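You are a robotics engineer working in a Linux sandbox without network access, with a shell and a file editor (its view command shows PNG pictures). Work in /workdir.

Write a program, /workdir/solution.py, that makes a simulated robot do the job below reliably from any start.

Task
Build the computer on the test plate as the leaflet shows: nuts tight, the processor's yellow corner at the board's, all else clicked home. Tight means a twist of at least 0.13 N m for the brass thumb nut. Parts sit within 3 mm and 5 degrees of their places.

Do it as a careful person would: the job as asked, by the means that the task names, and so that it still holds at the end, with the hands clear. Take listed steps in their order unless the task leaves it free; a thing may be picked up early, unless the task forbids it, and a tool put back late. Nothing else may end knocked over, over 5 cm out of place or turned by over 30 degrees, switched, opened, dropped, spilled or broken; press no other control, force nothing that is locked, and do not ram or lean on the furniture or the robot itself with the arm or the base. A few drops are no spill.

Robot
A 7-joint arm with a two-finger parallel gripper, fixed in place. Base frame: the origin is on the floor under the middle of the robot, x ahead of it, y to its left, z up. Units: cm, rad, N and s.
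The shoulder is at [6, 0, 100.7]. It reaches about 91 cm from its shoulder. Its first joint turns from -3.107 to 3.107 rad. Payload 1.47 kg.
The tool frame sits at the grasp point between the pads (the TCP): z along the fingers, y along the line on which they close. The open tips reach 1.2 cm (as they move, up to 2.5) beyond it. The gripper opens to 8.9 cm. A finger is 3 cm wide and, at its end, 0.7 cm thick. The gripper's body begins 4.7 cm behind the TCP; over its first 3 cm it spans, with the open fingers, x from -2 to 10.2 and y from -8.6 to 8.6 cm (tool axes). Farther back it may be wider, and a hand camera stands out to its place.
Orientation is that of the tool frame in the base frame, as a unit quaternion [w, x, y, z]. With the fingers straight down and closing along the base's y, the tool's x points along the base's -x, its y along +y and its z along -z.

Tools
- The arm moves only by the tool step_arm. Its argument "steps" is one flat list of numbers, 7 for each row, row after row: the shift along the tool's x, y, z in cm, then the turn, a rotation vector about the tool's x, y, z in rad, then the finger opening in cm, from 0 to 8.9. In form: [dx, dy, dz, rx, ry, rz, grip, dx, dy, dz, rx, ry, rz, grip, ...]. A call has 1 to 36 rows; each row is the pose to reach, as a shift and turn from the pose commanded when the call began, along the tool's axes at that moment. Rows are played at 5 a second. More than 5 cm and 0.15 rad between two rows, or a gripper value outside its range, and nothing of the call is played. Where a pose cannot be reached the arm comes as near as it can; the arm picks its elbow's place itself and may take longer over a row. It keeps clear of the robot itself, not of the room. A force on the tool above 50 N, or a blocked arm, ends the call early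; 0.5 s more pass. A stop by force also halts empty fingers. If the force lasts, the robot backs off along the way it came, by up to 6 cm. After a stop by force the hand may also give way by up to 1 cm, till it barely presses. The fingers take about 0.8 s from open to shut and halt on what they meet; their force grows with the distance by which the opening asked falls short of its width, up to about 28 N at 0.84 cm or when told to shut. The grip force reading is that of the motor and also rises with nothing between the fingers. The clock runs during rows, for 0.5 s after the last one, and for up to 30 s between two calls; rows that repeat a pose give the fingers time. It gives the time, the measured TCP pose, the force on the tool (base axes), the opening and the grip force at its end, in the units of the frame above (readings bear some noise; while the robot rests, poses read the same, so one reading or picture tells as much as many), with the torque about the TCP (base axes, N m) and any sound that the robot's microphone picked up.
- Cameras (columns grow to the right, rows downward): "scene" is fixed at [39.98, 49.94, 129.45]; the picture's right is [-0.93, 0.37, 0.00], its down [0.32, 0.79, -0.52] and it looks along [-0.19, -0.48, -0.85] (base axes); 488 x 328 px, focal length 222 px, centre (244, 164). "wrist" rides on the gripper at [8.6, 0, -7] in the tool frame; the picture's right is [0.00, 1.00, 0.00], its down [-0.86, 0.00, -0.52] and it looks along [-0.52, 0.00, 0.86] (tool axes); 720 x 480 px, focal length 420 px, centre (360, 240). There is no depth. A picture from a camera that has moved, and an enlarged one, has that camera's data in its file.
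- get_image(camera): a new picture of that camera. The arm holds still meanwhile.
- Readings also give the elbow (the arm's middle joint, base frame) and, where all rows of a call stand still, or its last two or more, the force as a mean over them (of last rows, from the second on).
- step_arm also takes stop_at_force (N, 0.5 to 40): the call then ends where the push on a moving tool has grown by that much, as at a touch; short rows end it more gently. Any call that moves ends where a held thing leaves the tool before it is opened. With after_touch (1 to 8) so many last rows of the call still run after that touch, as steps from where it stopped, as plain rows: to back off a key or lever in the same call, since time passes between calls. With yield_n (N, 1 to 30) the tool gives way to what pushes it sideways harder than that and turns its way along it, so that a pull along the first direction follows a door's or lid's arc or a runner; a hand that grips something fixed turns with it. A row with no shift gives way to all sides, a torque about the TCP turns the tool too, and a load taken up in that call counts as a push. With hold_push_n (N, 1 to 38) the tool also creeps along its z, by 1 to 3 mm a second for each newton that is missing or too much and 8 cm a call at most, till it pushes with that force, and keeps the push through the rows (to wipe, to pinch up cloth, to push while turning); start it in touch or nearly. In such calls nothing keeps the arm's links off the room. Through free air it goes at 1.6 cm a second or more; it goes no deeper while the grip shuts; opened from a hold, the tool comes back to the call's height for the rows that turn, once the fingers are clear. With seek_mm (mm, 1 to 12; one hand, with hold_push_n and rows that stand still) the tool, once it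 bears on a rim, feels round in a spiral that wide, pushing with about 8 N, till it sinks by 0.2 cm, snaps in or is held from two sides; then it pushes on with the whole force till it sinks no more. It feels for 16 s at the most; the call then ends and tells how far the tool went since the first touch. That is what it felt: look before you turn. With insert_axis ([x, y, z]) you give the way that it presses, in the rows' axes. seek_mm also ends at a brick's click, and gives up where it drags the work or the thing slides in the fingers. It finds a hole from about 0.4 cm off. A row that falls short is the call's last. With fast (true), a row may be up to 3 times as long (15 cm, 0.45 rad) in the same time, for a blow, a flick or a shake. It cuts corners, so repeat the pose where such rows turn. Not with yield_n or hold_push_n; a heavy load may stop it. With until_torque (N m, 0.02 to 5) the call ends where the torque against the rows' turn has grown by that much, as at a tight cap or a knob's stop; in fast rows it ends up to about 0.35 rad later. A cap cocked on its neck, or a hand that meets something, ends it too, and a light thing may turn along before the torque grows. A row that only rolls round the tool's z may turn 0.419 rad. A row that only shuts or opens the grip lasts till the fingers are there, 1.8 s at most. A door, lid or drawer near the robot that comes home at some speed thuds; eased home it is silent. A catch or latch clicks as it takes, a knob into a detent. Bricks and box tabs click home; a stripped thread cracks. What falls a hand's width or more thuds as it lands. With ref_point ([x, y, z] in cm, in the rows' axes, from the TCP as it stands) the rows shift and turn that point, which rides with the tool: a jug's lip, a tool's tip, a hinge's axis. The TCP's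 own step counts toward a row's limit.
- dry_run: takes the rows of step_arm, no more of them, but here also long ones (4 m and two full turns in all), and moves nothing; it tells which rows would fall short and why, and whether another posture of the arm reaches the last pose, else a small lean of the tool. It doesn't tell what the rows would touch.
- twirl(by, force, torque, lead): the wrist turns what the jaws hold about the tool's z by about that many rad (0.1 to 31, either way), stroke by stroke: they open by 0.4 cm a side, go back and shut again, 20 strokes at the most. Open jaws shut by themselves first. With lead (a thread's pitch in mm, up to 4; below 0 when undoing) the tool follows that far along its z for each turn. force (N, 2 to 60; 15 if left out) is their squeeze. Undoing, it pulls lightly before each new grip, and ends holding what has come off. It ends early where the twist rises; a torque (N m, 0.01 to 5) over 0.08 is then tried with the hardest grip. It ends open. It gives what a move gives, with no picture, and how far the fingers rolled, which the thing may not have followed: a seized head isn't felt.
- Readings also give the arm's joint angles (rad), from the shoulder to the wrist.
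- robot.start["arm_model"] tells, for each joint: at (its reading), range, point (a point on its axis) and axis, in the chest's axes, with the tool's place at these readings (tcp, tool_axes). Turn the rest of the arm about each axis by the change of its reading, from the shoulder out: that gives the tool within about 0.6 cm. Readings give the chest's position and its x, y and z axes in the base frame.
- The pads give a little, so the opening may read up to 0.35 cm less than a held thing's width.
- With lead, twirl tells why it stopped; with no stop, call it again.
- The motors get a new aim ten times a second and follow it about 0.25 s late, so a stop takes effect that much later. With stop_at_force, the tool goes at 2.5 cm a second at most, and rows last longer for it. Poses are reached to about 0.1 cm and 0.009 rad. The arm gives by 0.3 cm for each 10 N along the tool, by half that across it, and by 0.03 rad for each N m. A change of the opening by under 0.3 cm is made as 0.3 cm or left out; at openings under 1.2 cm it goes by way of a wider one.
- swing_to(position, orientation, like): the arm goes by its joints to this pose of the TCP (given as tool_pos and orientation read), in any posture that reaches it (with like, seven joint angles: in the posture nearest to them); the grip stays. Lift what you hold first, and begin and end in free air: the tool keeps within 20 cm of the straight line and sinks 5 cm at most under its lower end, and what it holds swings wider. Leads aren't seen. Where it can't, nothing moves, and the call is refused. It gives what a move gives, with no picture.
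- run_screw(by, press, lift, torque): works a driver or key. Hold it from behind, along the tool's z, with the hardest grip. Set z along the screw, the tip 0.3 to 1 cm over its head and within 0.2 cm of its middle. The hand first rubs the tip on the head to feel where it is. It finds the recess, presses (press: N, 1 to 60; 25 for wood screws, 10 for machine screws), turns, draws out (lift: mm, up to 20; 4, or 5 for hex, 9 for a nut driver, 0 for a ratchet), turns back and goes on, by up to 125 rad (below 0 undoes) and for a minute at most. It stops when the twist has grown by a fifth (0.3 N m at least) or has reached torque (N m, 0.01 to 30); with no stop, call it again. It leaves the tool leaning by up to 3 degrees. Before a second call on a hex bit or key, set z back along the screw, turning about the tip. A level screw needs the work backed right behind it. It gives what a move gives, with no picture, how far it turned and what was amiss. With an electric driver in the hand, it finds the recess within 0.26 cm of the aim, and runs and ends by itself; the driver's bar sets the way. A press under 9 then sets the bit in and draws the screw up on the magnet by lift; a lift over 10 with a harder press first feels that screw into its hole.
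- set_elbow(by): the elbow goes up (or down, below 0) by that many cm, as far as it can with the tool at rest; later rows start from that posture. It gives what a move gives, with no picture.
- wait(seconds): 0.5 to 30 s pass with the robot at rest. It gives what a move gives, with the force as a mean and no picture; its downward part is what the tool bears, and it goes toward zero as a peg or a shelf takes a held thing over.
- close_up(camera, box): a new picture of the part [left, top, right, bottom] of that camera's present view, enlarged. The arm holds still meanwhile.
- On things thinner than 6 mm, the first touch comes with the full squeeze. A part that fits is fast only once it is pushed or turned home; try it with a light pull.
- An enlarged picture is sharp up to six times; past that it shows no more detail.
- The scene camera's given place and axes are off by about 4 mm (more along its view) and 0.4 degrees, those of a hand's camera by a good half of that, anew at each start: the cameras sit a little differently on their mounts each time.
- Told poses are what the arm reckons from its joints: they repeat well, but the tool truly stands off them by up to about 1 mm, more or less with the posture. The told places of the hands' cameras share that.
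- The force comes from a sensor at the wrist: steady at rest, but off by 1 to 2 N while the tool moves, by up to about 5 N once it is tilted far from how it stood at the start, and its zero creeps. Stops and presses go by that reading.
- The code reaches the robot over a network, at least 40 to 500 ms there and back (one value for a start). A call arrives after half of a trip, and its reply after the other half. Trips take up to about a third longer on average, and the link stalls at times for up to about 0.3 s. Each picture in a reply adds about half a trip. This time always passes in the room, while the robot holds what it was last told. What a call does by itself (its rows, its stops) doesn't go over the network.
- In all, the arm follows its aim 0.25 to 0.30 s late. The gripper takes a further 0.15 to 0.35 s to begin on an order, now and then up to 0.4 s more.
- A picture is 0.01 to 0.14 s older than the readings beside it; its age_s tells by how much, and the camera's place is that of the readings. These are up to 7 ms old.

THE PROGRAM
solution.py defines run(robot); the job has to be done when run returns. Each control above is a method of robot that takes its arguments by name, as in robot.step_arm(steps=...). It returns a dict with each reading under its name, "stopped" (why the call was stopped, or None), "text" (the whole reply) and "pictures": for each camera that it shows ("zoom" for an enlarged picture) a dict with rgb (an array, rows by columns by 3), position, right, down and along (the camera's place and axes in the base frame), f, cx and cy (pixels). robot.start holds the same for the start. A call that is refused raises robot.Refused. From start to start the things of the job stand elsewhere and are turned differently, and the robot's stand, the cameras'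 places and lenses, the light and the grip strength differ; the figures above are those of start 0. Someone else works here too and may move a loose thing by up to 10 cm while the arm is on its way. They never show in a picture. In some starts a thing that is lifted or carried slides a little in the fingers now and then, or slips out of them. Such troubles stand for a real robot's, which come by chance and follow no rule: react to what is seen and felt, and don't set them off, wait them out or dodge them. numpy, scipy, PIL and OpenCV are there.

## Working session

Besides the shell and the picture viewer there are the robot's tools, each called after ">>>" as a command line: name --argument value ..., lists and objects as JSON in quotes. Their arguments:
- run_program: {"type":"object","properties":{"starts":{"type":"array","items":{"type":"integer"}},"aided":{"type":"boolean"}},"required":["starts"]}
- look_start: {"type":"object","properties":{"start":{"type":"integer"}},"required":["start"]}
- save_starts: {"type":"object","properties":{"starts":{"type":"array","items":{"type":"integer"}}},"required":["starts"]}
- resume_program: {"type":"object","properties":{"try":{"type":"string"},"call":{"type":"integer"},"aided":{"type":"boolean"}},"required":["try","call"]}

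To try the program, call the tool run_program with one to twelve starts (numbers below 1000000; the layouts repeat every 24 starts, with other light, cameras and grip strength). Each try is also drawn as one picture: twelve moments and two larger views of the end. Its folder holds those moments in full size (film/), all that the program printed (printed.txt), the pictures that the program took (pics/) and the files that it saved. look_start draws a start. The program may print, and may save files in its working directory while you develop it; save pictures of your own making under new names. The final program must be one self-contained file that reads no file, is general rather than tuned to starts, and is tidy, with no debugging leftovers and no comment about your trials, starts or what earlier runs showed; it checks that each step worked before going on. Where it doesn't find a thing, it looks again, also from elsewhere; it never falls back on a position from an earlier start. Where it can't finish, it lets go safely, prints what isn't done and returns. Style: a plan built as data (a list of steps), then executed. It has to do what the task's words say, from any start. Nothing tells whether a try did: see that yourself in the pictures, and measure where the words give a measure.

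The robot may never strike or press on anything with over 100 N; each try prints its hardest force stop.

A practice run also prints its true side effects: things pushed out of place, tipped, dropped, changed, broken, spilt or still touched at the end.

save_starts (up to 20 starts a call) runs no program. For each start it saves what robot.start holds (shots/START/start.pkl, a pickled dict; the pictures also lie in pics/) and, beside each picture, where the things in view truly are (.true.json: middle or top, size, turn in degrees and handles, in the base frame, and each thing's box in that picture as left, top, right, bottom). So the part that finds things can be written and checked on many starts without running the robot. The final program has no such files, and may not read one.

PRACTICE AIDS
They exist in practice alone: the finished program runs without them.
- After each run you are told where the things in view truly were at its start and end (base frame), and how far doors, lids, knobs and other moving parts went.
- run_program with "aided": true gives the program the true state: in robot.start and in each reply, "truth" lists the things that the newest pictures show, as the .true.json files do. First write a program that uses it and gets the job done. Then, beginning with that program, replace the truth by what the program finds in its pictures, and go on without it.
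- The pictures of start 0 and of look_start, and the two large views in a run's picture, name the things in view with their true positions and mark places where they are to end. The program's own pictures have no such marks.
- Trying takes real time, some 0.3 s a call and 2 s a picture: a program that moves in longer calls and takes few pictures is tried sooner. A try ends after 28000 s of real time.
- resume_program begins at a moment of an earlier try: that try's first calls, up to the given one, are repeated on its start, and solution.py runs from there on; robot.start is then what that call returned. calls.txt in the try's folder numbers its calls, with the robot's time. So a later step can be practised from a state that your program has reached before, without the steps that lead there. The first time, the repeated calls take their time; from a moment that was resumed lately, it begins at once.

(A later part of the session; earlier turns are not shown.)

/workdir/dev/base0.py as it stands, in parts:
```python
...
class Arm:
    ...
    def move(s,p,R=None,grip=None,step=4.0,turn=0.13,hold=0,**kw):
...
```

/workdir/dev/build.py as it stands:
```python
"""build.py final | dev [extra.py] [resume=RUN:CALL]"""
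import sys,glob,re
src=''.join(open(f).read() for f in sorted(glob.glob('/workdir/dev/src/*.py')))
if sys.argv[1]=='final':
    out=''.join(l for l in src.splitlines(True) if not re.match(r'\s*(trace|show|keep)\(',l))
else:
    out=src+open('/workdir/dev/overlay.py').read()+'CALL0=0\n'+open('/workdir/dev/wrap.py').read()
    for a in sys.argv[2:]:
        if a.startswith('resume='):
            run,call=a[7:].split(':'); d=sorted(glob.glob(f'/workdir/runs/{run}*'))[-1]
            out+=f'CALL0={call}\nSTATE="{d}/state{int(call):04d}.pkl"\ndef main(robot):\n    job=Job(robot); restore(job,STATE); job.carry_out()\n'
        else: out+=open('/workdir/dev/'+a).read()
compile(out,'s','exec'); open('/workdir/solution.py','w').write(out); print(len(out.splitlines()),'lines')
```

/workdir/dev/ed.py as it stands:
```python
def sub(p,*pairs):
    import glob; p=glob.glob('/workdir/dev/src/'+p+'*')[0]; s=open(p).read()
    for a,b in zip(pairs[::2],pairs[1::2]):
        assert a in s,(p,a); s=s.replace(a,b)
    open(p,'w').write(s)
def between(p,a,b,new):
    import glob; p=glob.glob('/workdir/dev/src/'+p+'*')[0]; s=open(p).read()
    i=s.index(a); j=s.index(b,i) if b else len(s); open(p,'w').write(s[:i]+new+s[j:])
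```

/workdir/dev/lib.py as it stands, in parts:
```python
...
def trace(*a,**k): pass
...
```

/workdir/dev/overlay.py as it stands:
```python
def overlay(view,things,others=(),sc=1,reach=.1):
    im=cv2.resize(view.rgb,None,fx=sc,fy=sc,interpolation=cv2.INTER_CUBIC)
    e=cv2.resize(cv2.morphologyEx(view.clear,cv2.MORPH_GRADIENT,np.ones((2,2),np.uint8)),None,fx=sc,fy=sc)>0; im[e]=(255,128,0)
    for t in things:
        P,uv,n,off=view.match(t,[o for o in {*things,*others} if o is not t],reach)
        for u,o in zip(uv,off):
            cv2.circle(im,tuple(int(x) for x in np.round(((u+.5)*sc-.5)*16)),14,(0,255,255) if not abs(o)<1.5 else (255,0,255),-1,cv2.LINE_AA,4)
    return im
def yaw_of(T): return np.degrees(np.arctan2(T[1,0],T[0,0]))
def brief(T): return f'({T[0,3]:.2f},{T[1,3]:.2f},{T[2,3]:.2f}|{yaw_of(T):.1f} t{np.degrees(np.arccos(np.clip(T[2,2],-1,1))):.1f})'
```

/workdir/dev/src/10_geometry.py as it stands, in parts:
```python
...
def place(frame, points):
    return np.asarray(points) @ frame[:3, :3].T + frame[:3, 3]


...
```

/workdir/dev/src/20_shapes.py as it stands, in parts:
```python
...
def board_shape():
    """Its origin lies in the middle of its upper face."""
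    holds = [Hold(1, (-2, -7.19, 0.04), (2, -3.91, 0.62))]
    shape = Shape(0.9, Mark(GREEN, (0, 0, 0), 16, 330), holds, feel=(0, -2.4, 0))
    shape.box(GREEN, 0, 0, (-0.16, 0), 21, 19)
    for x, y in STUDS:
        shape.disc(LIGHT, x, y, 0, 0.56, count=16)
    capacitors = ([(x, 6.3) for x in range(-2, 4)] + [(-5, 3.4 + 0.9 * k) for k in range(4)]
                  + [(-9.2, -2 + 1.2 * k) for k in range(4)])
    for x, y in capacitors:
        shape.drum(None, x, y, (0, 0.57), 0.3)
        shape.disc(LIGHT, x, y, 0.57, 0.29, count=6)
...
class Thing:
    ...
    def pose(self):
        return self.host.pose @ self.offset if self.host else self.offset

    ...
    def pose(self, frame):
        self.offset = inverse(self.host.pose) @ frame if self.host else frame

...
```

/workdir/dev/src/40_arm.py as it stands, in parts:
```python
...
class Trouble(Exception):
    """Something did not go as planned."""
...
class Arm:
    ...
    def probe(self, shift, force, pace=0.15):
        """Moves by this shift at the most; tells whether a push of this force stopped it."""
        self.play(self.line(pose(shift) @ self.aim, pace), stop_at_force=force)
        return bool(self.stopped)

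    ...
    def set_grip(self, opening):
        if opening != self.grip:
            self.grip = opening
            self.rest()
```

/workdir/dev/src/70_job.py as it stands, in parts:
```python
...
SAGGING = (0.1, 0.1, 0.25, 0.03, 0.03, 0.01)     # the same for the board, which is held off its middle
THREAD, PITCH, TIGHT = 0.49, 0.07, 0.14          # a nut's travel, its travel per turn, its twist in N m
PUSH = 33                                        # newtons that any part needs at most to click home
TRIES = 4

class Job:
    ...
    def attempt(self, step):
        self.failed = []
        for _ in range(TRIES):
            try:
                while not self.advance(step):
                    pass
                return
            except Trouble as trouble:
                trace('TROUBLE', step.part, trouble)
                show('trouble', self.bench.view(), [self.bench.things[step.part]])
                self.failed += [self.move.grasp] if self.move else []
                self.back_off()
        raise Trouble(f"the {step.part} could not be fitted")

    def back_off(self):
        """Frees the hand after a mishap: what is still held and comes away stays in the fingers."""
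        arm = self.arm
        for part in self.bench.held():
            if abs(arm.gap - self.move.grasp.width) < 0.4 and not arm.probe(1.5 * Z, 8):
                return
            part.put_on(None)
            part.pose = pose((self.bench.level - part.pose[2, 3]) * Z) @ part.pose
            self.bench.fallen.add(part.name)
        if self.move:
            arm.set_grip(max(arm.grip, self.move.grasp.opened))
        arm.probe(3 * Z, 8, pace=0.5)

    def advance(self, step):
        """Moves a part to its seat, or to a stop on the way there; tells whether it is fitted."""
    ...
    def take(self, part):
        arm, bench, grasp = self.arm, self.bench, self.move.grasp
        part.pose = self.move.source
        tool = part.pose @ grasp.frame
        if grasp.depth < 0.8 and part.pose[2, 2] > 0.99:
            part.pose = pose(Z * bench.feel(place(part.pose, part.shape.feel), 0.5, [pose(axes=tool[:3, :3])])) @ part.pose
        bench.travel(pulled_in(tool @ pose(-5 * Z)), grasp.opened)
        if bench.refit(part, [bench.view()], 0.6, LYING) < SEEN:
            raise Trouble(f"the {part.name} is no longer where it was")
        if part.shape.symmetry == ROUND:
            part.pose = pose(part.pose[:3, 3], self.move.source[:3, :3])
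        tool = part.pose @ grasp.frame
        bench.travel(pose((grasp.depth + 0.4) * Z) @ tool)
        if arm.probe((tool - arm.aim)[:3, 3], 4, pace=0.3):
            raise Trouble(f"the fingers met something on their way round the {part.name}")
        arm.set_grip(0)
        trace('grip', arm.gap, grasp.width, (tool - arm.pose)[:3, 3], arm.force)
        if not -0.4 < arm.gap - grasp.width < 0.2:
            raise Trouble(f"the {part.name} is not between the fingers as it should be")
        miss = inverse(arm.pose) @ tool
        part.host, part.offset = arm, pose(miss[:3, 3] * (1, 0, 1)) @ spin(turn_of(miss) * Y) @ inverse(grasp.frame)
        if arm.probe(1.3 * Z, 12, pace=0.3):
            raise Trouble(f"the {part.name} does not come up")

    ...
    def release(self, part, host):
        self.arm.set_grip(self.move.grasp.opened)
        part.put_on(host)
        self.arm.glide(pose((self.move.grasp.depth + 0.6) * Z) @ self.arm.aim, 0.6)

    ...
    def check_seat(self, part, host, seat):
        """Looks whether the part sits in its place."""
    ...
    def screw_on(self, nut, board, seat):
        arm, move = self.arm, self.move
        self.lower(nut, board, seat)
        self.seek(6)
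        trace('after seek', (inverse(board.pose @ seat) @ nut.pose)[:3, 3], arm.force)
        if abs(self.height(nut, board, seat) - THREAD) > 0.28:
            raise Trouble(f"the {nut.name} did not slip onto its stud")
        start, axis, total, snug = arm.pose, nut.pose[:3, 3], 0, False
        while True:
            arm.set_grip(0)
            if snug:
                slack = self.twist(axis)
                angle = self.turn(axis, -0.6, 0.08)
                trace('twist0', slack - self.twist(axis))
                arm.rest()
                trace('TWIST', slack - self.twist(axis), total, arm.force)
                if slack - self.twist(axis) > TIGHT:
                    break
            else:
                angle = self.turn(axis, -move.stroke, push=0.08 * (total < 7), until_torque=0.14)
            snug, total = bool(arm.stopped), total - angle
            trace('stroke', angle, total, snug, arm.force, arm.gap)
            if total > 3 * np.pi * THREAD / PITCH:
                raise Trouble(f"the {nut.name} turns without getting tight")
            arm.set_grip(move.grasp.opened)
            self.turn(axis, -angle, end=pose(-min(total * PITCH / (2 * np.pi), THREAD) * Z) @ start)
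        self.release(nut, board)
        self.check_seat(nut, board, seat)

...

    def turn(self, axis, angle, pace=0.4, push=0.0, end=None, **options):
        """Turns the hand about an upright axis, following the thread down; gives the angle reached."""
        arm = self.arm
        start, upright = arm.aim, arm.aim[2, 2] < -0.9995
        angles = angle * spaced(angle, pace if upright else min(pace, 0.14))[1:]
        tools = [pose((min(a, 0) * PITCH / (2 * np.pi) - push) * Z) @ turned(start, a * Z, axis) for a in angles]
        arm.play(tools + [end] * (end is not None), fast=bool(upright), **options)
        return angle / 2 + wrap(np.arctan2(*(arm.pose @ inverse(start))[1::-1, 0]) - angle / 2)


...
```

```bash
cd /workdir/runs; sed -n '146,175p' 023_start2/mycalls.txt | cut -c1-270; echo; grep -E "^(6[4-9]|7[0-9]|8[0-2]) " 023_start7/mycalls.txt | cut -c1-420
```

```text
179 342.3 step_arm n=2 {} p=[50.5, 42.24, 79.52] F=[0.44, -0.92, 0.53] T=[0.09, 0.02, -0.02] g=2.88/0.1 q=[ 1.41  0.91 -0.88  1.55  0.78  1.05  2.16] []
180 346.0 step_arm n=15 {'fast': True} p=[50.51, 42.25, 79.51] F=[0.2, -0.5, 0.3] T=[0.07, 0.02, -0.02] g=2.88/0.1 q=[ 0.71  0.68  0.06  1.6  -0.06  0.86 -2.6 ] []
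181 347.8 step_arm n=2 {} p=[50.51, 42.22, 79.53] F=[0.17, -0.71, 0.6] T=[0.01, 0.0, -0.03] g=1.79/28.0 q=[ 0.71  0.68  0.06  1.6  -0.06  0.86 -2.6 ] []
182 351.4 step_arm n=14 {'fast': True, 'until_torque': 0.14} p=[50.55, 42.19, 79.48] F=[1.0, -2.2, 0.6] T=[0.06, 0.05, -0.01] g=1.79/28.2 q=[ 1.41  0.9  -0.87  1.56  0.77  1.04  2.17] []
183 353.1 step_arm n=2 {} p=[50.52, 42.27, 79.47] F=[0.66, -1.01, 0.44] T=[0.04, 0.05, -0.03] g=2.88/0.1 q=[ 1.4   0.9  -0.87  1.55  0.77  1.04  2.16] []
184 356.8 step_arm n=15 {'fast': True} p=[50.48, 42.29, 79.45] F=[0.7, -0.7, 0.0] T=[0.11, 0.08, -0.02] g=2.88/0.1 q=[ 0.72  0.68  0.06  1.59 -0.05  0.87 -2.61] []
185 358.5 step_arm n=2 {} p=[50.52, 42.21, 79.46] F=[0.35, -0.72, 0.47] T=[0.03, 0.01, -0.01] g=1.79/27.9 q=[ 0.72  0.68  0.05  1.59 -0.05  0.86 -2.61] []
186 360.2 step_arm n=14 {'fast': True, 'until_torque': 0.14} p=[50.56, 42.21, 79.45] F=[0.4, -0.3, 0.3] T=[0.1, 0.02, -0.16] g=1.79/28.0 q=[ 0.93  0.7  -0.22  1.58  0.17  0.89 -1.23] ['stopped in row 6: the torque grew by the amount asked; the commanded pose is now the 
187 361.8 step_arm n=2 {} p=[50.52, 42.3, 79.44] F=[0.25, -0.55, 0.54] T=[0.07, 0.04, -0.02] g=2.88/0.0 q=[ 0.93  0.7  -0.21  1.58  0.17  0.89 -1.24] []
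188 363.5 step_arm n=5 {'fast': True} p=[50.57, 42.19, 79.45] F=[0.4, -0.3, 0.1] T=[0.05, 0.03, -0.03] g=2.88/0.0 q=[ 0.7   0.68  0.07  1.59 -0.06  0.86 -2.6 ] []
189 365.2 step_arm n=2 {} p=[50.56, 42.22, 79.45] F=[0.41, 0.0, 0.26] T=[0.03, 0.09, -0.03] g=1.79/28.6 q=[ 0.7   0.68  0.07  1.59 -0.06  0.86 -2.6 ] []
190 367.5 step_arm n=8 {'fast': True} p=[50.64, 42.17, 79.44] F=[0.6, 0.8, 0.3] T=[0.04, 0.02, 0.12] g=1.79/27.9 q=[ 0.81  0.68 -0.06  1.59  0.05  0.87 -2.08] []
191 368.6 step_arm n=2 {} p=[50.64, 42.16, 79.44] F=[0.61, -0.12, 0.62] T=[0.05, -0.12, 0.06] g=1.79/27.9 q=[ 0.81  0.68 -0.06  1.59  0.05  0.87 -2.07] []
192 370.1 step_arm n=2 {} p=[50.63, 42.16, 79.43] F=[0.37, -0.51, 0.4] T=[0.11, 0.0, -0.02] g=2.88/0.1 q=[ 0.81  0.68 -0.06  1.59  0.05  0.87 -2.07] []
193 371.4 step_arm n=3 {'fast': True} p=[50.63, 42.16, 79.43] F=[0.2, -0.4, 0.4] T=[0.06, 0.01, -0.02] g=2.88/0.1 q=[ 0.7   0.68  0.07  1.59 -0.06  0.87 -2.6 ] []
194 373.1 step_arm n=2 {} p=[50.61, 42.21, 79.43] F=[0.04, 0.4, 0.41] T=[0.05, -0.06, -0.01] g=1.79/28.1 q=[ 0.7   0.68  0.07  1.59 -0.06  0.87 -2.6 ] []
195 374.1 step_arm n=14 {'fast': True, 'until_torque': 0.14} p=[50.66, 42.2, 79.42] F=[0.7, 0.7, 0.4] T=[0.07, -0.04, -0.17] g=1.79/27.7 q=[ 0.71  0.68  0.05  1.59 -0.04  0.87 -2.48] ['stopped in row 2: the torque grew by the amount asked; the commanded pose is now the 
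196 375.6 step_arm n=2 {} p=[50.57, 42.2, 79.42] F=[0.71, 0.38, -0.08] T=[0.03, -0.02, -0.03] g=2.88/0.0 q=[ 0.71  0.68  0.06  1.6  -0.04  0.86 -2.49] []
197 376.7 step_arm n=2 {'fast': True} p=[50.62, 42.2, 79.43] F=[0.2, -0.1, 0.2] T=[0.0, 0.01, -0.02] g=2.88/0.0 q=[ 0.69  0.68  0.08  1.59 -0.07  0.86 -2.6 ] []
198 378.4 step_arm n=2 {} p=[50.61, 42.25, 79.44] F=[0.22, -0.42, 0.4] T=[-0.03, 0.03, -0.01] g=1.84/27.5 q=[ 0.7   0.68  0.08  1.59 -0.07  0.87 -2.59] []
199 380.7 step_arm n=8 {'fast': True} p=[50.61, 42.22, 79.43] F=[0.1, -0.6, 0.4] T=[0.07, -0.03, 0.09] g=1.79/28.4 q=[ 0.77  0.68 -0.02  1.59  0.01  0.87 -2.04] []
200 381.9 step_arm n=2 {} p=[50.61, 42.22, 79.43] F=[0.46, -0.44, 0.54] T=[0.18, 0.0, 0.02] g=1.79/28.3 q=[ 0.77  0.68 -0.02  1.58  0.01  0.87 -2.04] []
201 383.4 step_arm n=2 {} p=[50.61, 42.22, 79.43] F=[0.34, -0.32, 0.37] T=[0.04, 0.06, -0.02] g=2.88/0.1 q=[ 0.77  0.68 -0.02  1.58  0.01  0.87 -2.04] []
202 384.7 step_arm n=3 {'fast': True} p=[50.56, 42.22, 79.44] F=[0.2, -0.6, 0.6] T=[0.09, 0.02, -0.02] g=2.88/0.2 q=[ 0.69  0.68  0.08  1.59 -0.07  0.87 -2.59] []
203 386.2 step_arm n=2 {} p=[50.58, 42.24, 79.46] F=[0.32, 0.04, 0.53] T=[0.07, 0.11, -0.05] g=1.84/27.5 q=[ 0.69  0.68  0.08  1.59 -0.07  0.87 -2.59] []
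204 387.2 step_arm n=14 {'fast': True, 'until_torque': 0.14} p=[50.63, 42.22, 79.45] F=[1.6, 0.6, 0.4] T=[0.0, -0.01, -0.1] g=1.79/27.7 q=[ 0.69  0.68  0.08  1.59 -0.07  0.87 -2.49] ['stopped in row 2: the torque grew by the amount asked; the commanded pose is now the m
205 388.7 step_arm n=2 {} p=[50.63, 42.22, 79.45] F=[0.56, -0.1, 0.24] T=[0.05, 0.02, -0.02] g=2.88/0.1 q=[ 0.69  0.68  0.08  1.59 -0.07  0.87 -2.49] []
206 389.8 step_arm n=2 {'fast': True} p=[50.51, 42.2, 79.48] F=[0.4, -0.1, 0.3] T=[0.02, 0.04, -0.02] g=2.88/0.1 q=[ 0.68  0.68  0.1   1.59 -0.09  0.87 -2.59] []
207 391.5 step_arm n=2 {} p=[50.51, 42.2, 79.48] F=[0.33, -0.2, 0.25] T=[-0.05, 0.04, 0.0] g=1.84/27.9 q=[ 0.68  0.68  0.1   1.59 -0.09  0.87 -2.59] []
208 393.8 step_arm n=8 {'fast': True} p=[50.47, 42.24, 79.44] F=[0.5, -0.6, 0.8] T=[0.11, 0.0, 0.05] g=1.79/27.1 q=[ 0.79  0.68 -0.03  1.59  0.01  0.87 -2.05] []

65 126.6 step_arm n=8 {} p=[54.95, 62.3, 81.41] F=[0.0, -0.3, 0.0] T=[0.04, 0.01, 0.0] g=0.0/20.0 q=[ 0.72  1.24  0.32  0.69  0.01  0.92 -0.81] []
66 127.5 step_arm n=1 {} p=[54.91, 62.31, 81.39] F=[0.21, -0.19, -0.26] T=[0.02, 0.05, 0.02] g=0.0/20.2 q=[ 0.72  1.24  0.32  0.7   0.01  0.92 -0.81] []
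67 128.7 step_arm n=4 {} p=[55.32, 62.87, 80.68] F=[0.0, -0.3, -0.2] T=[0.06, 0.01, 0.0] g=0.0/20.2 q=[ 0.79  1.45  0.31  0.31  0.    1.08 -0.81] ['out of reach, approached as far as the arm can: row 2 (row 2: the arm is stretched; short by 0.5 cm and 0.0 rad)']
68 131.4 step_arm n=10 {'stop_at_force': 2.5} p=[55.36, 62.85, 79.63] F=[0.2, -0.3, -0.1] T=[0.04, 0.02, 0.01] g=0.0/19.9 q=[ 0.76  1.36  0.3   0.5   0.02  0.97 -0.81] []
70 133.4 step_arm n=2 {} p=[55.34, 62.84, 79.54] F=[0.42, -0.18, -1.34] T=[0.04, 0.07, -0.01] g=4.37/0.1 q=[ 0.76  1.36  0.3   0.5   0.02  0.97 -0.81] []
71 135.5 step_arm n=7 {'stop_at_force': 8} p=[55.35, 62.82, 82.56] F=[-0.1, -0.3, -0.5] T=[0.07, -0.01, -0.01] g=4.24/0.0 q=[ 0.76  1.32  0.3   0.5   0.02  1.02 -0.8 ] []
72 138.1 step_arm n=7 {} p=[46.72, 51.96, 92.92] F=[0.1, -0.3, 0.3] T=[0.03, 0.03, 0.01] g=0.0/21.0 q=[ 0.75  0.45  0.18  1.67 -0.12  0.68 -0.6 ] []
73 140.5 swing_to n=0 {} p=[52.88, 27.4, 105.73] F=[0.0, 0.1, -0.1] T=[-0.01, 0.01, -0.01] g=0.0/20.1 q=[ 0.54 -0.16 -0.01  2.17 -0.01  0.57  0.01] []
74 142.1 step_arm n=1 {} p=[52.91, 27.26, 105.83] F=[-0.07, -0.04, -0.15] T=[0.0, 0.01, 0.0] g=0.0/20.4 q=[ 0.54 -0.16 -0.02  2.17 -0.01  0.58  0.01] []
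76 145.5 swing_to n=0 {} p=[55.7, 58.89, 98.38] F=[0.2, -0.1, -0.2] T=[0.03, 0.02, 0.01] g=0.0/20.5 q=[ 0.86  0.69  0.01  1.23 -0.01  0.66  0.01] []
77 147.1 step_arm n=1 {} p=[55.7, 58.89, 98.38] F=[0.12, -0.01, -0.23] T=[0.0, 0.02, 0.01] g=0.0/20.6 q=[ 0.86  0.69  0.01  1.23 -0.01  0.67  0.01] []
79 151.4 swing_to n=0 {} p=[53.36, 61.65, 83.97] F=[0.1, 0.0, 0.3] T=[-0.01, 0.03, 0.0] g=0.0/20.4 q=[ 0.95  1.13 -0.08  0.75  0.08  0.99  2.46] []
80 153.1 step_arm n=4 {} p=[53.39, 61.65, 81.4] F=[0.1, -0.1, -0.1] T=[0.02, 0.02, 0.01] g=0.0/20.8 q=[0.84 1.18 0.06 0.73 0.21 0.98 2.33] []
81 154.0 step_arm n=1 {} p=[53.37, 61.65, 81.38] F=[0.14, -0.1, -0.05] T=[0.02, 0.0, 0.0] g=0.0/20.3 q=[0.84 1.18 0.05 0.73 0.21 0.98 2.33] []
82 155.2 step_arm n=5 {} p=[53.94, 62.42, 80.74] F=[0.0, -0.1, -0.4] T=[0.03, 0.01, -0.01] g=0.0/21.0 q=[0.84 1.39 0.07 0.37 0.18 1.13 2.37] ['out of reach, approached as far as the arm can: row 2 (row 2: the arm is stretched; short by 0.4 cm and 0.0 rad)']
```

```bash
cd /workdir/dev; cat > /tmp/e.py <<'EOF'
import sys; sys.path.insert(0,'/workdir/dev')
from ed import *
between('70','        start, axis, total, snug = arm.pose','    def turn(self','''        start, axis, total, stalls = arm.pose, nut.pose[:3, 3], 0, 0
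        while True:
            arm.set_grip(0)
            if stalls:
                angle = self.turn(axis, -0.6, pace=0.08, until_torque=TIGHT)
            else:
                angle = self.turn(axis, -move.stroke, push=0.08 * (total < 7), until_torque=TIGHT)
            stalls, total = (stalls + 1) * ("torque" in (arm.stopped or "")), total - angle
            trace('stroke', angle, total, stalls, arm.force, arm.torque, arm.gap)
            if stalls == (2 if total > 5 * THREAD / PITCH else 4):
                break
            if total > 10 * THREAD / PITCH:
                raise Trouble(f"the {nut.name} turns without getting tight")
            arm.set_grip(move.grasp.opened)
            self.turn(axis, -angle, end=pose(-min(total * PITCH / (2 * np.pi), THREAD) * Z) @ start)
        self.release(nut, board)
        self.check_seat(nut, board, seat)

''')
sub('70','THREAD, PITCH, TIGHT = 0.49, 0.07, 0.14','THREAD, PITCH, TIGHT = 0.49, 0.07, 0.15',
"if grasp.depth < 0.8 and part.pose[2, 2] > 0.99:","if np.ptp(place(part.pose, part.shape.outline)[:, 2]) < 0.5:",
'''        if arm.probe((tool - arm.aim)[:3, 3], 4, pace=0.3):
            raise Trouble(f"the fingers met something on their way round the {part.name}")
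''','''        if arm.probe((tool - arm.aim)[:3, 3], 4, pace=0.3):
            trace('early touch', (arm.pose - tool)[:3, 3], arm.force)
            if arm.pose[2, 3] - tool[2, 3] > 0.3 * grasp.depth:
                raise Trouble(f"the fingers met something on their way round the {part.name}")
''',
'''        if self.move:
            arm.set_grip(max(arm.grip, self.move.grasp.opened))
''','''        if arm.grip < arm.gap - 0.3:
            arm.set_grip(min(arm.gap + 1, 8.9))
''',
'''        for _ in range(TRIES):
            try:
                while not self.advance(step):
                    pass
                return
''','''        for _ in range(TRIES):
            try:
                if self.advance(step):
                    return
''','TRIES = 4','TRIES = 6')
sub('20',"holds, feel=(0, -2.4, 0))","holds)")
EOF
python3 /tmp/e.py; python3 build.py dev; grep -h "stopped in" ../runs/02[23]*/mycalls.txt | sed 's/.*\[.stopped in row [0-9]*//' | cut -c1-100 | sort | uniq -c
```

```text
1603 lines
      1 120 234.1 step_arm n=8 {'hold_push_n': 6, 'seek_mm': 3, 'insert_axis': [-0.20595554569857835, 0.0035
      1 150 250.7 step_arm n=8 {'hold_push_n': 6, 'seek_mm': 3, 'insert_axis': [-0.00589925654164337, 0.0010
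      1 156 284.1 step_arm n=8 {'hold_push_n': 6, 'seek_mm': 3, 'insert_axis': [0.003965188681225013, 0.0005
      1 211 371.1 step_arm n=8 {'hold_push_n': 6, 'seek_mm': 3, 'insert_axis': [-0.20303154805282564, -0.001
      1 233 439.0 step_arm n=8 {'hold_push_n': 6, 'seek_mm': 3, 'insert_axis': [-0.012018353485572475, 0.001
      1 294 560.5 step_arm n=8 {'hold_push_n': 6, 'seek_mm': 3, 'insert_axis': [-0.008202016404032808, 0.000
      1 329 747.7 step_arm n=8 {'hold_push_n': 6, 'seek_mm': 3, 'insert_axis': [-0.007931799331879971, 0.001
      1 390 878.2 step_arm n=8 {'hold_push_n': 6, 'seek_mm': 3, 'insert_axis': [-0.00999570012899613, 0.0020
      1 432 784.7 step_arm n=8 {'hold_push_n': 33, 'seek_mm': 3, 'insert_axis': [-0.0, -0.0, 1.0]} p=[53.35,
      1 484 862.8 step_arm n=8 {'hold_push_n': 33, 'seek_mm': 3, 'insert_axis': [-0.00399950006249219, -4.39
      1 503 928.1 step_arm n=8 {'hold_push_n': 33, 'seek_mm': 3, 'insert_axis': [-0.031370855179750516, -0.0
      1 548 989.0 step_arm n=8 {'hold_push_n': 33, 'seek_mm': 3, 'insert_axis': [0.00433166892357827, 0.0057
     64 : the force on the tool changed by as much as was asked; the commanded pose now lies on the row's li
      2 : the held thing left the tool; the commanded pose is now the measured one']
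     60 : the torque grew by the amount asked; the commanded pose is now the measured one']
```

>>> run_program --starts '[1,2,3,7,8,17,18,23]' --aided true

```text
start 1: the program ran to its end; ended at 902 s after 472 calls; force stops 0; side effects: none; picture: runs/024_start1/film.png
truly, at the start (base frame, cm): test plate middle [68.6, 28.5, 75.5], turned -173.0 degrees; motherboard middle [65.1, 54.8, 78.1], turned -102.0 degrees; processor middle [66.5, -4.0, 76.0], turned -90.0 degrees; brass thumb nut middle [49.7, 36.7, 75.0], turned 106.0 degrees; brass thumb nut middle [52.1, 26.0, 75.0], turned -48.0 degrees; brass thumb nut middle [50.8, 21.2, 75.0], turned -175.0 degrees; brass thumb nut middle [52.1, 16.1, 75.0], turned 38.0 degrees; coin cell middle [72.5, -3.9, 76.0], turned -90.0 degrees; heat sink middle [56.5, 6.7, 75.5], turned 38.0 degrees; processor fan middle [56.4, -11.1, 74.7], turned -60.0 degrees; red memory module middle [65.7, 7.0, 76.4], turned -90.0 degrees; red memory module middle [69.7, 7.0, 76.4], turned -90.0 degrees; yellow power module middle [72.3, -10.0, 74.9], turned -63.0 degrees; blue graphics card middle [77.7, 7.1, 77.7], turned -180.0 degrees
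truly, at the end (base frame, cm): test plate middle [68.6, 28.5, 75.5], turned -173.0 degrees; motherboard middle [68.6, 28.6, 77.6], turned -173.0 degrees; processor middle [66.5, -4.0, 76.0], turned -90.0 degrees; brass thumb nut middle [60.2, 18.9, 77.2], turned -143.0 degrees; brass thumb nut middle [49.7, 32.5, 74.9], turned 15.0 degrees; brass thumb nut middle [79.1, 21.3, 77.2], turned -177.0 degrees; heat sink middle [56.5, 6.7, 75.5], turned 38.0 degrees; processor fan middle [56.4, -11.1, 74.7], turned -60.0 degrees; red memory module middle [65.7, 7.0, 76.4], turned -90.0 degrees; red memory module middle [69.7, 7.0, 76.4], turned -90.0 degrees; yellow power module middle [72.3, -10.0, 74.9], turned -63.0 degrees; blue graphics card middle [77.7, 7.1, 77.7], turned -180.0 degrees; parts holder middle [72.0, 3.9, 75.3], turned -90.0 degrees; board rest middle [65.1, 54.8, 75.2], turned -102.0 degrees; leaflet middle [100.8, 29.5, 87.3], turned -94.0 degrees
truly, parts that move: spares box right front ear turns from 90 (shut) to 0 (open) degrees: -0 at the start, -0 to -0 on the way, -0 at the end; spares box inner wall turns from 90 (shut) to 0 (open) degrees: 0 at the start, 0 to 0 on the way, 0 at the end; spares box wall top turns from 90 (shut) to 0 (open) degrees: -0 at the start, -0 to -0 on the way, -0 at the end
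Stopped: the third nut could not be fitted. Not done: third nut, fourth nut, processor, coin cell, heat sink, fan, second memory module, first memory module, dongle, power module, graphics card
end 901.2

start 2: the program ran to its end; ended at 1608 s after 758 calls; force stops 0; side effects: none; picture: runs/024_start2/film.png
truly, at the start (base frame, cm): test plate middle [59.1, 32.8, 75.5], turned 90.0 degrees; motherboard middle [55.8, 62.1, 78.1], turned -87.0 degrees; processor middle [57.3, -0.9, 76.0], turned -98.0 degrees; brass thumb nut middle [51.3, 48.3, 75.0], turned -34.0 degrees; brass thumb nut middle [36.6, 22.4, 75.0], turned -13.0 degrees; brass thumb nut middle [41.8, 37.3, 75.0], turned 62.0 degrees; brass thumb nut middle [42.2, 30.1, 75.0], turned 20.0 degrees; coin cell middle [63.3, -1.7, 76.0], turned -98.0 degrees; heat sink middle [46.2, -2.6, 75.5], turned -68.0 degrees; processor fan middle [40.9, 9.2, 74.7], turned 13.0 degrees; red memory module middle [58.1, 10.1, 76.4], turned -98.0 degrees; red memory module middle [62.1, 9.5, 76.4], turned -98.0 degrees; yellow power module middle [63.9, -7.0, 75.0], turned -98.0 degrees; purple licence dongle middle [68.9, -2.5, 76.9], turned -98.0 degrees; blue graphics card middle [69.9, 8.5, 77.7], turned 172.0 degrees; parts holder middle [63.8, 6.1, 75.3], turned -98.0 degrees
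truly, at the end (base frame, cm): test plate middle [59.1, 32.7, 75.5], turned 90.0 degrees; motherboard middle [59.1, 32.8, 77.6], turned 90.0 degrees; brass thumb nut middle [50.6, 42.3, 77.2], turned 88.0 degrees; brass thumb nut middle [67.5, 23.2, 77.2], turned 75.0 degrees; brass thumb nut middle [67.6, 42.2, 77.2], turned 85.0 degrees; coin cell middle [60.5, 38.8, 76.8], turned -15.0 degrees; heat sink middle [57.1, 33.3, 78.5], turned 90.0 degrees; processor fan middle [57.1, 33.3, 80.4], turned 0.0 degrees; red memory module middle [65.9, 32.8, 78.0], turned 90.0 degrees; red memory module middle [63.4, 32.8, 78.0], turned 90.0 degrees; yellow power module middle [57.7, 42.0, 78.2], turned 90.0 degrees; purple licence dongle middle [54.4, 39.0, 78.7], turned 90.0 degrees; blue graphics card middle [57.9, 26.0, 79.3], turned 90.0 degrees; parts holder middle [63.8, 6.1, 75.3], turned -98.0 degrees; leaflet middle [84.0, 41.7, 87.3], turned -93.0 degrees; board rest middle [55.8, 62.1, 75.2], turned -87.0 degrees
truly, parts that move: spares box right front ear turns from 90 (shut) to 0 (open) degrees: -0 at the start, -0 to -0 on the way, -0 at the end; spares box inner wall turns from 90 (shut) to 0 (open) degrees: 0 at the start, 0 to 0 on the way, 0 at the end
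end 1606.6

start 3: the program ran to its end; ended at 785 s after 447 calls; force stops 0; side effects: none; picture: runs/024_start3/film.png
truly, at the start (base frame, cm): test plate middle [61.0, 36.5, 75.5], turned 173.0 degrees; motherboard middle [60.2, 65.5, 78.1], turned -77.0 degrees; processor middle [57.5, 3.5, 76.0], turned -89.0 degrees; brass thumb nut middle [43.9, 46.9, 75.0], turned 140.0 degrees; brass thumb nut middle [41.1, 39.6, 75.0], turned -16.0 degrees; brass thumb nut middle [38.8, 33.3, 75.0], turned 163.0 degrees; brass thumb nut middle [44.1, 24.3, 75.0], turned -126.0 degrees; heat sink middle [42.1, 11.8, 75.5], turned 167.0 degrees; processor fan middle [42.7, 3.1, 74.7], turned 125.0 degrees; red memory module middle [56.6, 14.5, 76.4], turned -89.0 degrees; red memory module middle [60.6, 14.5, 76.4], turned -89.0 degrees; yellow power module middle [37.7, 21.0, 74.6], turned 56.0 degrees; blue graphics card middle [68.6, 14.7, 77.7], turned -179.0 degrees
truly, at the end (base frame, cm): test plate middle [60.7, 36.4, 75.5], turned 173.0 degrees; motherboard middle [60.7, 36.5, 77.6], turned 173.0 degrees; processor middle [57.5, 3.5, 76.0], turned -89.0 degrees; brass thumb nut middle [50.3, 29.1, 77.2], turned -89.0 degrees; brass thumb nut middle [41.9, 24.1, 74.9], turned -102.0 degrees; coin cell middle [63.5, 3.6, 76.0], turned -89.0 degrees; heat sink middle [42.1, 11.8, 75.5], turned 167.0 degrees; processor fan middle [42.7, 3.1, 74.7], turned 125.0 degrees; red memory module middle [56.6, 14.5, 76.4], turned -89.0 degrees; red memory module middle [60.6, 14.5, 76.4], turned -89.0 degrees; yellow power module middle [37.7, 21.0, 74.6], turned 56.0 degrees; blue graphics card middle [68.6, 14.7, 77.7], turned -179.0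 degrees
truly, parts that move: spares box right front ear turns from 90 (shut) to 0 (open) degrees: -0 at the start, -0 to -0 on the way, -0 at the end; spares box right side turns from 90 (shut) to 0 (open) degrees: 0 at the start, 0 to 0 on the way, 0 at the end; spares box inner wall turns from 90 (shut) to 0 (open) degrees: 0 at the start, 0 to 0 on the way, 0 at the end; spares box wall top turns from 90 (shut) to 0 (open) degrees: -0 at the start, -0 to -0 on the way, -0 at the end
 not found

During handling of the above exception, another exception occurred:

Traceback (most recent call last):
  File "solution.py", line 1600, in run
    try: main(PX)
         ~~~~^^^^
  File "solution.py", line 1603, in main
    def main(robot): real_run(robot)
                     ~~~~~~~~^^^^^^^
  File "solution.py", line 1543, in run
    Job(robot).carry_out()
    ~~~~~~~~~~~~~~~~~~~~^^
  File "solution.py", line 1263, in carry_out
    self.attempt(step)
    ~~~~~~~~~~~~^^^^^^
  File "solution.py", line 1280, in attempt
    show('trouble', self.bench.view(), [self.bench.things[step.part]])
                                        ~~~~~~~~~~~~~~~~~^^^^^^^^^^^
KeyError: 'fourth nut'

end 784.4

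start 7: the program ran to its end; ended at 1502 s after 721 calls; force stops 0; side effects: none; picture: runs/024_start7/film.png
truly, at the start (base frame, cm): test plate middle [61.6, 32.5, 75.5], turned -90.0 degrees; motherboard middle [58.4, 63.5, 78.1], turned -89.0 degrees; processor middle [63.6, -4.0, 76.0], turned -85.0 degrees; brass thumb nut middle [47.6, 23.9, 75.0], turned 29.0 degrees; coin cell middle [69.6, -3.6, 76.0], turned -85.0 degrees; heat sink middle [45.5, 15.8, 75.5], turned -83.0 degrees; processor fan middle [47.1, -3.8, 74.7], turned -152.0 degrees; red memory module middle [62.1, 6.9, 76.4], turned -85.0 degrees; red memory module middle [66.1, 7.2, 76.4], turned -85.0 degrees; yellow power module middle [79.6, 27.7, 74.6], turned -23.0 degrees; purple licence dongle middle [75.3, -3.1, 76.9], turned -85.0 degrees; blue graphics card middle [74.0, 7.8, 77.7], turned -175.0 degrees; relay middle [47.1, -14.9, 75.1], turned -87.0 degrees; fuse pack middle [53.8, -14.7, 74.9], turned -94.0 degrees; sensor pack middle [60.5, -14.7, 75.1], turned -88.0 degrees; spares box right front ear middle [47.5, -28.6, 74.1], turned to -0.0 degrees (shut 90.0, open 0.0)
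truly, at the end (base frame, cm): test plate middle [61.5, 32.3, 75.5], turned -90.0 degrees; motherboard middle [61.4, 32.3, 77.6], turned -90.0 degrees; brass thumb nut middle [69.9, 22.8, 77.2], turned -116.0 degrees; brass thumb nut middle [70.0, 41.8, 77.2], turned 122.0 degrees; brass thumb nut middle [53.0, 41.8, 77.2], turned 168.0 degrees; brass thumb nut middle [52.9, 22.8, 77.2], turned 65.0 degrees; coin cell middle [60.1, 26.3, 76.8], turned -75.0 degrees; heat sink middle [63.4, 31.8, 78.5], turned -90.0 degrees; processor fan middle [63.4, 31.8, 80.4], turned -180.0 degrees; red memory module middle [54.6, 32.3, 78.0], turned -90.0 degrees; red memory module middle [57.1, 32.3, 78.0], turned -90.0 degrees; yellow power module middle [62.9, 23.0, 78.2], turned -90.0 degrees; purple licence dongle middle [66.2, 26.0, 78.7], turned -91.0 degrees; blue graphics card middle [62.7, 39.0, 79.3], turned -90.0 degrees; parts holder middle [68.5, 4.2, 75.3], turned -85.0 degrees; board rest middle [58.4, 63.5, 75.2], turned -89.0 degrees
truly, parts that move: spares box right front ear turns from 90 (shut) to 0 (open) degrees: -0 at the start, -0 to -0 on the way, -0 at the end; spares box inner wall turns from 90 (shut) to 0 (open) degrees: 0 at the start, 0 to 0 on the way, 0 at the end
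end 1501.4

start 8: the program ran to its end; ended at 876 s after 397 calls; force stops 0; side effects: none; picture: runs/024_start8/film.png
truly, at the start (base frame, cm): test plate middle [67.5, 25.9, 75.5], turned 2.0 degrees; motherboard middle [62.8, 52.1, 78.1], turned -96.0 degrees; processor middle [60.0, -6.0, 76.0], turned -95.0 degrees; brass thumb nut middle [42.8, 16.1, 75.0], turned -117.0 degrees; coin cell middle [66.0, -6.5, 76.0], turned -95.0 degrees; heat sink middle [48.5, -3.0, 75.5], turned -49.0 degrees; processor fan middle [52.1, -16.1, 74.7], turned 71.0 degrees; red memory module middle [60.2, 5.0, 76.4], turned -95.0 degrees; red memory module middle [64.2, 4.7, 76.4], turned -95.0 degrees; yellow power module middle [50.5, 12.9, 74.6], turned -151.0 degrees; purple licence dongle middle [71.7, -7.0, 76.9], turned -95.0 degrees; blue graphics card middle [72.2, 4.0, 77.7], turned 175.0 degrees; relay middle [47.1, -24.9, 75.1], turned -87.0 degrees; fuse pack middle [53.8, -24.7, 74.9], turned -94.0 degrees; sensor pack middle [60.5, -24.7, 75.1], turned -88.0 degrees; spares box right front ear middle [47.5, -38.6, 74.1], turned to -0.0 degrees (shut 90.0, open 0.0)
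truly, at the end (base frame, cm): test plate middle [67.4, 25.9, 75.5], turned 3.0 degrees; motherboard middle [67.4, 25.9, 77.6], turned 3.0 degrees; processor middle [60.0, -6.0, 76.0], turned -95.0 degrees; brass thumb nut middle [76.5, 34.8, 77.2], turned -96.0 degrees; brass thumb nut middle [52.3, 31.5, 75.0], turned -86.0 degrees; brass thumb nut middle [52.1, 29.5, 74.9], turned 169.0 degrees; brass thumb nut middle [57.5, 33.9, 77.2], turned 13.0 degrees; heat sink middle [48.5, -3.0, 75.5], turned -49.0 degrees; processor fan middle [52.1, -16.1, 74.7], turned 71.0 degrees; red memory module middle [60.2, 5.0, 76.4], turned -95.0 degrees; red memory module middle [64.2, 4.7, 76.4], turned -95.0 degrees; yellow power module middle [50.5, 12.9, 74.6], turned -151.0 degrees; blue graphics card middle [72.2, 4.0, 77.7], turned 175.0 degrees; parts holder middle [66.1, 1.3, 75.3], turned -95.0 degrees; board rest middle [62.8, 52.1, 75.2], turned -96.0 degrees; leaflet middle [94.5, 24.9, 87.3], turned -88.0 degrees
truly, parts that move: spares box right front ear turns from 90 (shut) to 0 (open) degrees: -0 at the start, -0 to -0 on the way, -0 at the end; spares box inner wall turns from 90 (shut) to 0 (open) degrees: 0 at the start, 0 to 0 on the way, 0 at the end
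Stopped: the third nut could not be fitted. Not done: third nut, fourth nut, processor, coin cell, heat sink, fan, second memory module, first memory module, dongle, power module, graphics card
end 874.3

start 17: the program ran to its end; ended at 1451 s after 677 calls; force stops 0; side effects: none; picture: runs/024_start17/film.png
truly, at the start (base frame, cm): test plate middle [47.9, 32.9, 75.5], turned -96.0 degrees; motherboard middle [56.4, 59.9, 78.1], turned -94.0 degrees; processor middle [46.2, -2.4, 76.0], turned -102.0 degrees; brass thumb nut middle [42.9, 58.3, 75.0], turned -164.0 degrees; brass thumb nut middle [32.6, 37.5, 75.0], turned 146.0 degrees; brass thumb nut middle [33.6, 28.7, 75.0], turned -176.0 degrees; brass thumb nut middle [32.9, 24.0, 75.0], turned -143.0 degrees; coin cell middle [52.0, -3.7, 76.0], turned -102.0 degrees; heat sink middle [32.0, 13.2, 75.5], turned -122.0 degrees; processor fan middle [79.1, 2.0, 74.7], turned 124.0 degrees; red memory module middle [47.8, 8.5, 76.4], turned -102.0 degrees; red memory module middle [51.7, 7.6, 76.4], turned -102.0 degrees; yellow power module middle [37.6, 2.4, 74.6], turned 155.0 degrees; purple licence dongle middle [57.6, -4.9, 76.9], turned -102.0 degrees; blue graphics card middle [59.5, 6.0, 77.7], turned 168.0 degrees
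truly, at the end (base frame, cm): test plate middle [47.8, 32.8, 75.5], turned -96.0 degrees; motherboard middle [47.9, 32.9, 77.6], turned -96.0 degrees; brass thumb nut middle [57.3, 41.3, 77.2], turned -71.0 degrees; brass thumb nut middle [40.4, 43.2, 77.2], turned -86.0 degrees; brass thumb nut middle [55.2, 22.4, 77.2], turned -77.0 degrees; coin cell middle [45.9, 27.0, 76.8], turned -81.0 degrees; heat sink middle [49.8, 32.1, 78.5], turned -96.0 degrees; processor fan middle [49.8, 32.1, 80.4], turned 84.0 degrees; red memory module middle [41.1, 33.6, 78.0], turned -96.0 degrees; red memory module middle [43.6, 33.3, 78.0], turned -96.0 degrees; yellow power module middle [48.4, 23.6, 78.2], turned -97.0 degrees; purple licence dongle middle [52.0, 26.2, 78.7], turned -96.0 degrees; blue graphics card middle [49.8, 39.5, 79.3], turned -96.0 degrees; parts holder middle [53.2, 4.0, 75.3], turned -102.0 degrees; board rest middle [56.4, 59.9, 75.2], turned -94.0 degrees; leaflet middle [80.9, 34.1, 87.3], turned -89.0 degrees
truly, parts that move: spares box right front ear turns from 90 (shut) to 0 (open) degrees: -0 at the start, -0 to -0 on the way, -0 at the end; spares box inner wall turns from 90 (shut) to 0 (open) degrees: 0 at the start, 0 to 0 on the way, 0 at the end; spares box left front ear turns from 90 (shut) to 0 (open) degrees: -0 at the start, -0 to -0 on the way, -0 at the end
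end 1449.8

start 18: the program did not end by itself; ended at 113 s after 62 calls; force stops 0; side effects: none; picture: runs/024_start18/film.png
truly, at the start (base frame, cm): test plate middle [67.4, 34.3, 75.5], turned -87.0 degrees; motherboard middle [66.7, 61.2, 78.1], turned -103.0 degrees; processor middle [66.6, -4.2, 76.0], turned -84.0 degrees; brass thumb nut middle [51.4, 40.5, 75.0], turned -121.0 degrees; brass thumb nut middle [47.3, 36.6, 75.0], turned -79.0 degrees; brass thumb nut middle [53.1, 31.7, 75.0], turned 175.0 degrees; brass thumb nut middle [49.2, 23.8, 75.0], turned 144.0 degrees; coin cell middle [72.6, -3.6, 76.0], turned -84.0 degrees; heat sink middle [56.1, 13.4, 75.5], turned -97.0 degrees; processor fan middle [48.7, 8.1, 74.7], turned 89.0 degrees; red memory module middle [64.8, 6.7, 76.4], turned -84.0 degrees; red memory module middle [68.8, 7.1, 76.4], turned -84.0 degrees; yellow power module middle [56.7, 4.0, 74.6], turned -107.0 degrees; purple licence dongle middle [78.2, -3.1, 76.9], turned -84.0 degrees; blue graphics card middle [76.7, 7.8, 77.7], turned -174.0 degrees; parts holder middle [71.3, 4.1, 75.3], turned -84.0 degrees
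truly, at the end (base frame, cm): test plate middle [67.4, 34.3, 75.5], turned -87.0 degrees; motherboard middle [66.7, 61.2, 78.1], turned -103.0 degrees; processor middle [66.6, -4.2, 76.0], turned -84.0 degrees; brass thumb nut middle [51.4, 40.5, 75.0], turned -121.0 degrees; brass thumb nut middle [47.3, 36.6, 75.0], turned -79.0 degrees; brass thumb nut middle [53.1, 31.7, 75.0], turned 175.0 degrees; brass thumb nut middle [49.2, 23.8, 75.0], turned 144.0 degrees; coin cell middle [72.6, -3.6, 76.0], turned -84.0 degrees; heat sink middle [56.1, 13.4, 75.5], turned -97.0 degrees; processor fan middle [48.7, 8.1, 74.7], turned 89.0 degrees; red memory module middle [64.8, 6.7, 76.4], turned -84.0 degrees; red memory module middle [68.8, 7.1, 76.4], turned -84.0 degrees; yellow power module middle [56.7, 4.0, 74.6], turned -107.0 degrees; blue graphics card middle [76.7, 7.8, 77.7], turned -174.0 degrees; parts holder middle [71.3, 4.1, 75.3], turned -84.0 degrees; relay middle [52.1, -14.9, 75.1], turned -87.0 degrees
truly, parts that move: spares box right front ear turns from 90 (shut) to 0 (open) degrees: -0 at the start, -0 to -0 on the way, -0 at the end

start 23: the program ran to its end; ended at 1657 s after 819 calls; force stops 0; side effects: none; picture: runs/024_start23/film.png
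truly, at the start (base frame, cm): test plate middle [53.7, 42.5, 75.5], turned 99.0 degrees; motherboard middle [56.0, 67.7, 78.1], turned -90.0 degrees; processor middle [50.2, 6.9, 76.0], turned -89.0 degrees; brass thumb nut middle [35.3, 60.5, 75.0], turned 4.0 degrees; brass thumb nut middle [40.5, 58.8, 75.0], turned -69.0 degrees; brass thumb nut middle [38.6, 46.4, 75.0], turned -102.0 degrees; coin cell middle [56.2, 7.0, 76.0], turned -89.0 degrees; heat sink middle [39.3, 17.3, 75.5], turned 45.0 degrees; processor fan middle [74.5, 4.0, 74.7], turned 115.0 degrees; red memory module middle [49.3, 17.9, 76.4], turned -89.0 degrees; red memory module middle [53.3, 18.0, 76.4], turned -89.0 degrees; yellow power module middle [57.3, 12.7, 75.4], turned -111.0 degrees; purple licence dongle middle [61.9, 7.1, 76.9], turned -89.0 degrees; blue graphics card middle [61.3, 18.1, 77.7], turned -179.0 degrees; fuse pack middle [43.8, -4.7, 74.9], turned -94.0 degrees; sensor pack middle [50.5, -4.7, 75.1], turned -88.0 degrees
truly, at the end (base frame, cm): test plate middle [53.6, 42.5, 75.5], turned 99.0 degrees; motherboard middle [53.7, 42.5, 77.6], turned 99.0 degrees; brass thumb nut middle [46.7, 31.8, 77.2], turned 117.0 degrees; brass thumb nut middle [43.7, 50.5, 77.2], turned 42.0 degrees; brass thumb nut middle [63.5, 34.4, 77.2], turned -17.0 degrees; brass thumb nut middle [60.5, 53.2, 77.2], turned 172.0 degrees; coin cell middle [54.0, 48.7, 76.8], turned -67.0 degrees; heat sink middle [51.6, 42.7, 78.5], turned 99.0 degrees; processor fan middle [51.6, 42.7, 80.4], turned 99.0 degrees; red memory module middle [60.4, 43.6, 78.0], turned 99.0 degrees; red memory module middle [57.9, 43.2, 78.0], turned 99.0 degrees; yellow power module middle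 [50.7, 51.4, 78.2], turned -80.0 degrees; purple licence dongle middle [47.9, 47.9, 78.7], turned 99.0 degrees; blue graphics card middle [53.5, 35.6, 79.3], turned 99.0 degrees; parts holder middle [55.6, 14.8, 75.3], turned -89.0 degrees; leaflet middle [82.6, 46.3, 87.3], turned -103.0 degrees
truly, parts that move: spares box right side turns from 90 (shut) to 0 (open) degrees: 0 at the start, 0 to 0 on the way, 0 at the end; spares box right front ear turns from 90 (shut) to 0 (open) degrees: -0 at the start, -0 to -0 on the way, -0 at the end
end 1655.6
```

```bash
cd /workdir/runs; for s in 1 2 3 7 8 17 18 23; do echo "== $s"; grep -E "TROUBLE|GAVE|END|Error|LOST|left the|early|thud|short" 024_start$s/log.txt | cut -c1-170; done; tail -5 024_start18/log.txt | cut -c1-200; cat 024_start18/printed.txt; ls 024_start18 | head -30
```

```text
== 1
[314 671] TROUBLE third nut the third nut is not between the fingers as it should be
[319 678] LOST third nut
[395 787] TROUBLE third nut there is no way to bring the third nut to its place
[400 796] LOST third nut
[412 814] TROUBLE third nut the third nut is no longer where it was
[417 821] LOST third nut
[435 850] TROUBLE third nut the third nut is no longer where it was
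[440 857] LOST third nut
[448 869] TROUBLE third nut there is no way to bring the third nut to its place
[454 880] LOST third nut
[462 891] TROUBLE third nut there is no way to bring the third nut to its place
[464 896] GAVE UP the third nut could not be fitted
[469 901] END cpu 122.977 pics 83
== 2
[757 1607] END cpu 143.671 pics 96
== 3
[106 173] TROUBLE first nut the first nut is not between the fingers as it should be
[111 179] LOST first nut
[320 638]    ! ['stopped in row 7: the held thing left the tool; the commanded pose is now the measured one']
[320 638] TROUBLE fourth nut the arm was stopped on its way: stopped in row 7: the held thing left the tool; the commanded pose is now the measured one
[322 640] LOST fourth nut
[442 784] TROUBLE fourth nut the fourth nut was not found
KeyError: 'fourth nut'
[443 784] END cpu 130.440 pics 81
== 7
[720 1501] END cpu 128.779 pics 91
== 8
[325 755]    ! ['stopped in row 6: the held thing left the tool; the commanded pose is now the measured one']
[325 755] TROUBLE third nut the arm was stopped on its way: stopped in row 6: the held thing left the tool; the commanded pose is now the measured one
[327 758] LOST third nut
[335 770] TROUBLE third nut there is no way to bring the third nut to its place
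[341 782] LOST third nut
[349 795] TROUBLE third nut there is no way to bring the third nut to its place
[355 806] LOST third nut
[363 819] TROUBLE third nut there is no way to bring the third nut to its place
[368 829] LOST third nut
[376 841] TROUBLE third nut there is no way to bring the third nut to its place
[381 851] LOST third nut
[389 864] TROUBLE third nut there is no way to bring the third nut to its place
[391 869] GAVE UP the third nut could not be fitted
[396 874] END cpu 124.662 pics 57
== 17
[675 1450] END cpu 139.650 pics 95
== 18
== 23
[686 1409] TROUBLE power module there is no way to bring the power module to its place
[818 1656] END cpu 138.318 pics 110
[57 95] candidate ['fourth nut'] 0.903 (47.34,36.59,74.04|4.2 t0.0)
[57 95] candidate [] 0.396 (68.74,12.87,74.00|3.4 t0.0)
[61 113] refit  0.739
[61 113]    see refit  (56.04,13.42,73.98|83.3 t0.1) 
[61 113] candidate ['heat sink'] 0.739 (56.04,13.42,73.98|83.3 t0.1)
calls.txt
film
film.png
log.txt
mycalls.txt
pics
printed.txt
solution.py
v0030_refit.jpg
v0061_refit.jpg
```

```bash
cd /workdir/runs; tail -4 024_start18/calls.txt | cut -c1-300; dmesg 2>/dev/null | tail -5; cat /sys/fs/cgroup/memory.max /sys/fs/cgroup/memory.peak /sys/fs/cgroup/memory.events 2>/dev/null; df -h /workdir | tail -1; du -sh /workdir/runs; for s in 1 2 3 7 8 17 18 23; do stat -c '%y %n' 024_start$s/v0*refit.jpg 024_start$s/log.txt | sort | sed -n '1p;$p' | cut -c12-19,36-; done
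```

```text
58 108.5 s step_arm
59 111.8 s swing_to
60 112.8 s step_arm
61 113.1 s get_image
/dev/vda        252G  2.9G   79G   4% /
1.3G	/workdir/runs
21:26:09 024_start1/v0057_refit.jpg
21:52:24 024_start1/log.txt
21:24:52 024_start2/v0031_refit.jpg
22:09:23 024_start2/log.txt
21:35:32 024_start3/v0061_refit.jpg
21:50:49 024_start3/log.txt
21:26:46 024_start7/v0058_refit.jpg
22:05:31 024_start7/log.txt
21:28:05 024_start8/v0061_refit.jpg
21:51:18 024_start8/log.txt
21:26:51 024_start17/v0061_refit.jpg
22:02:46 024_start17/log.txt
21:25:19 024_start18/v0030_refit.jpg
21:27:55 024_start18/v0061_refit.jpg
21:26:20 024_start23/v0062_refit.jpg
22:08:28 024_start23/log.txt
```

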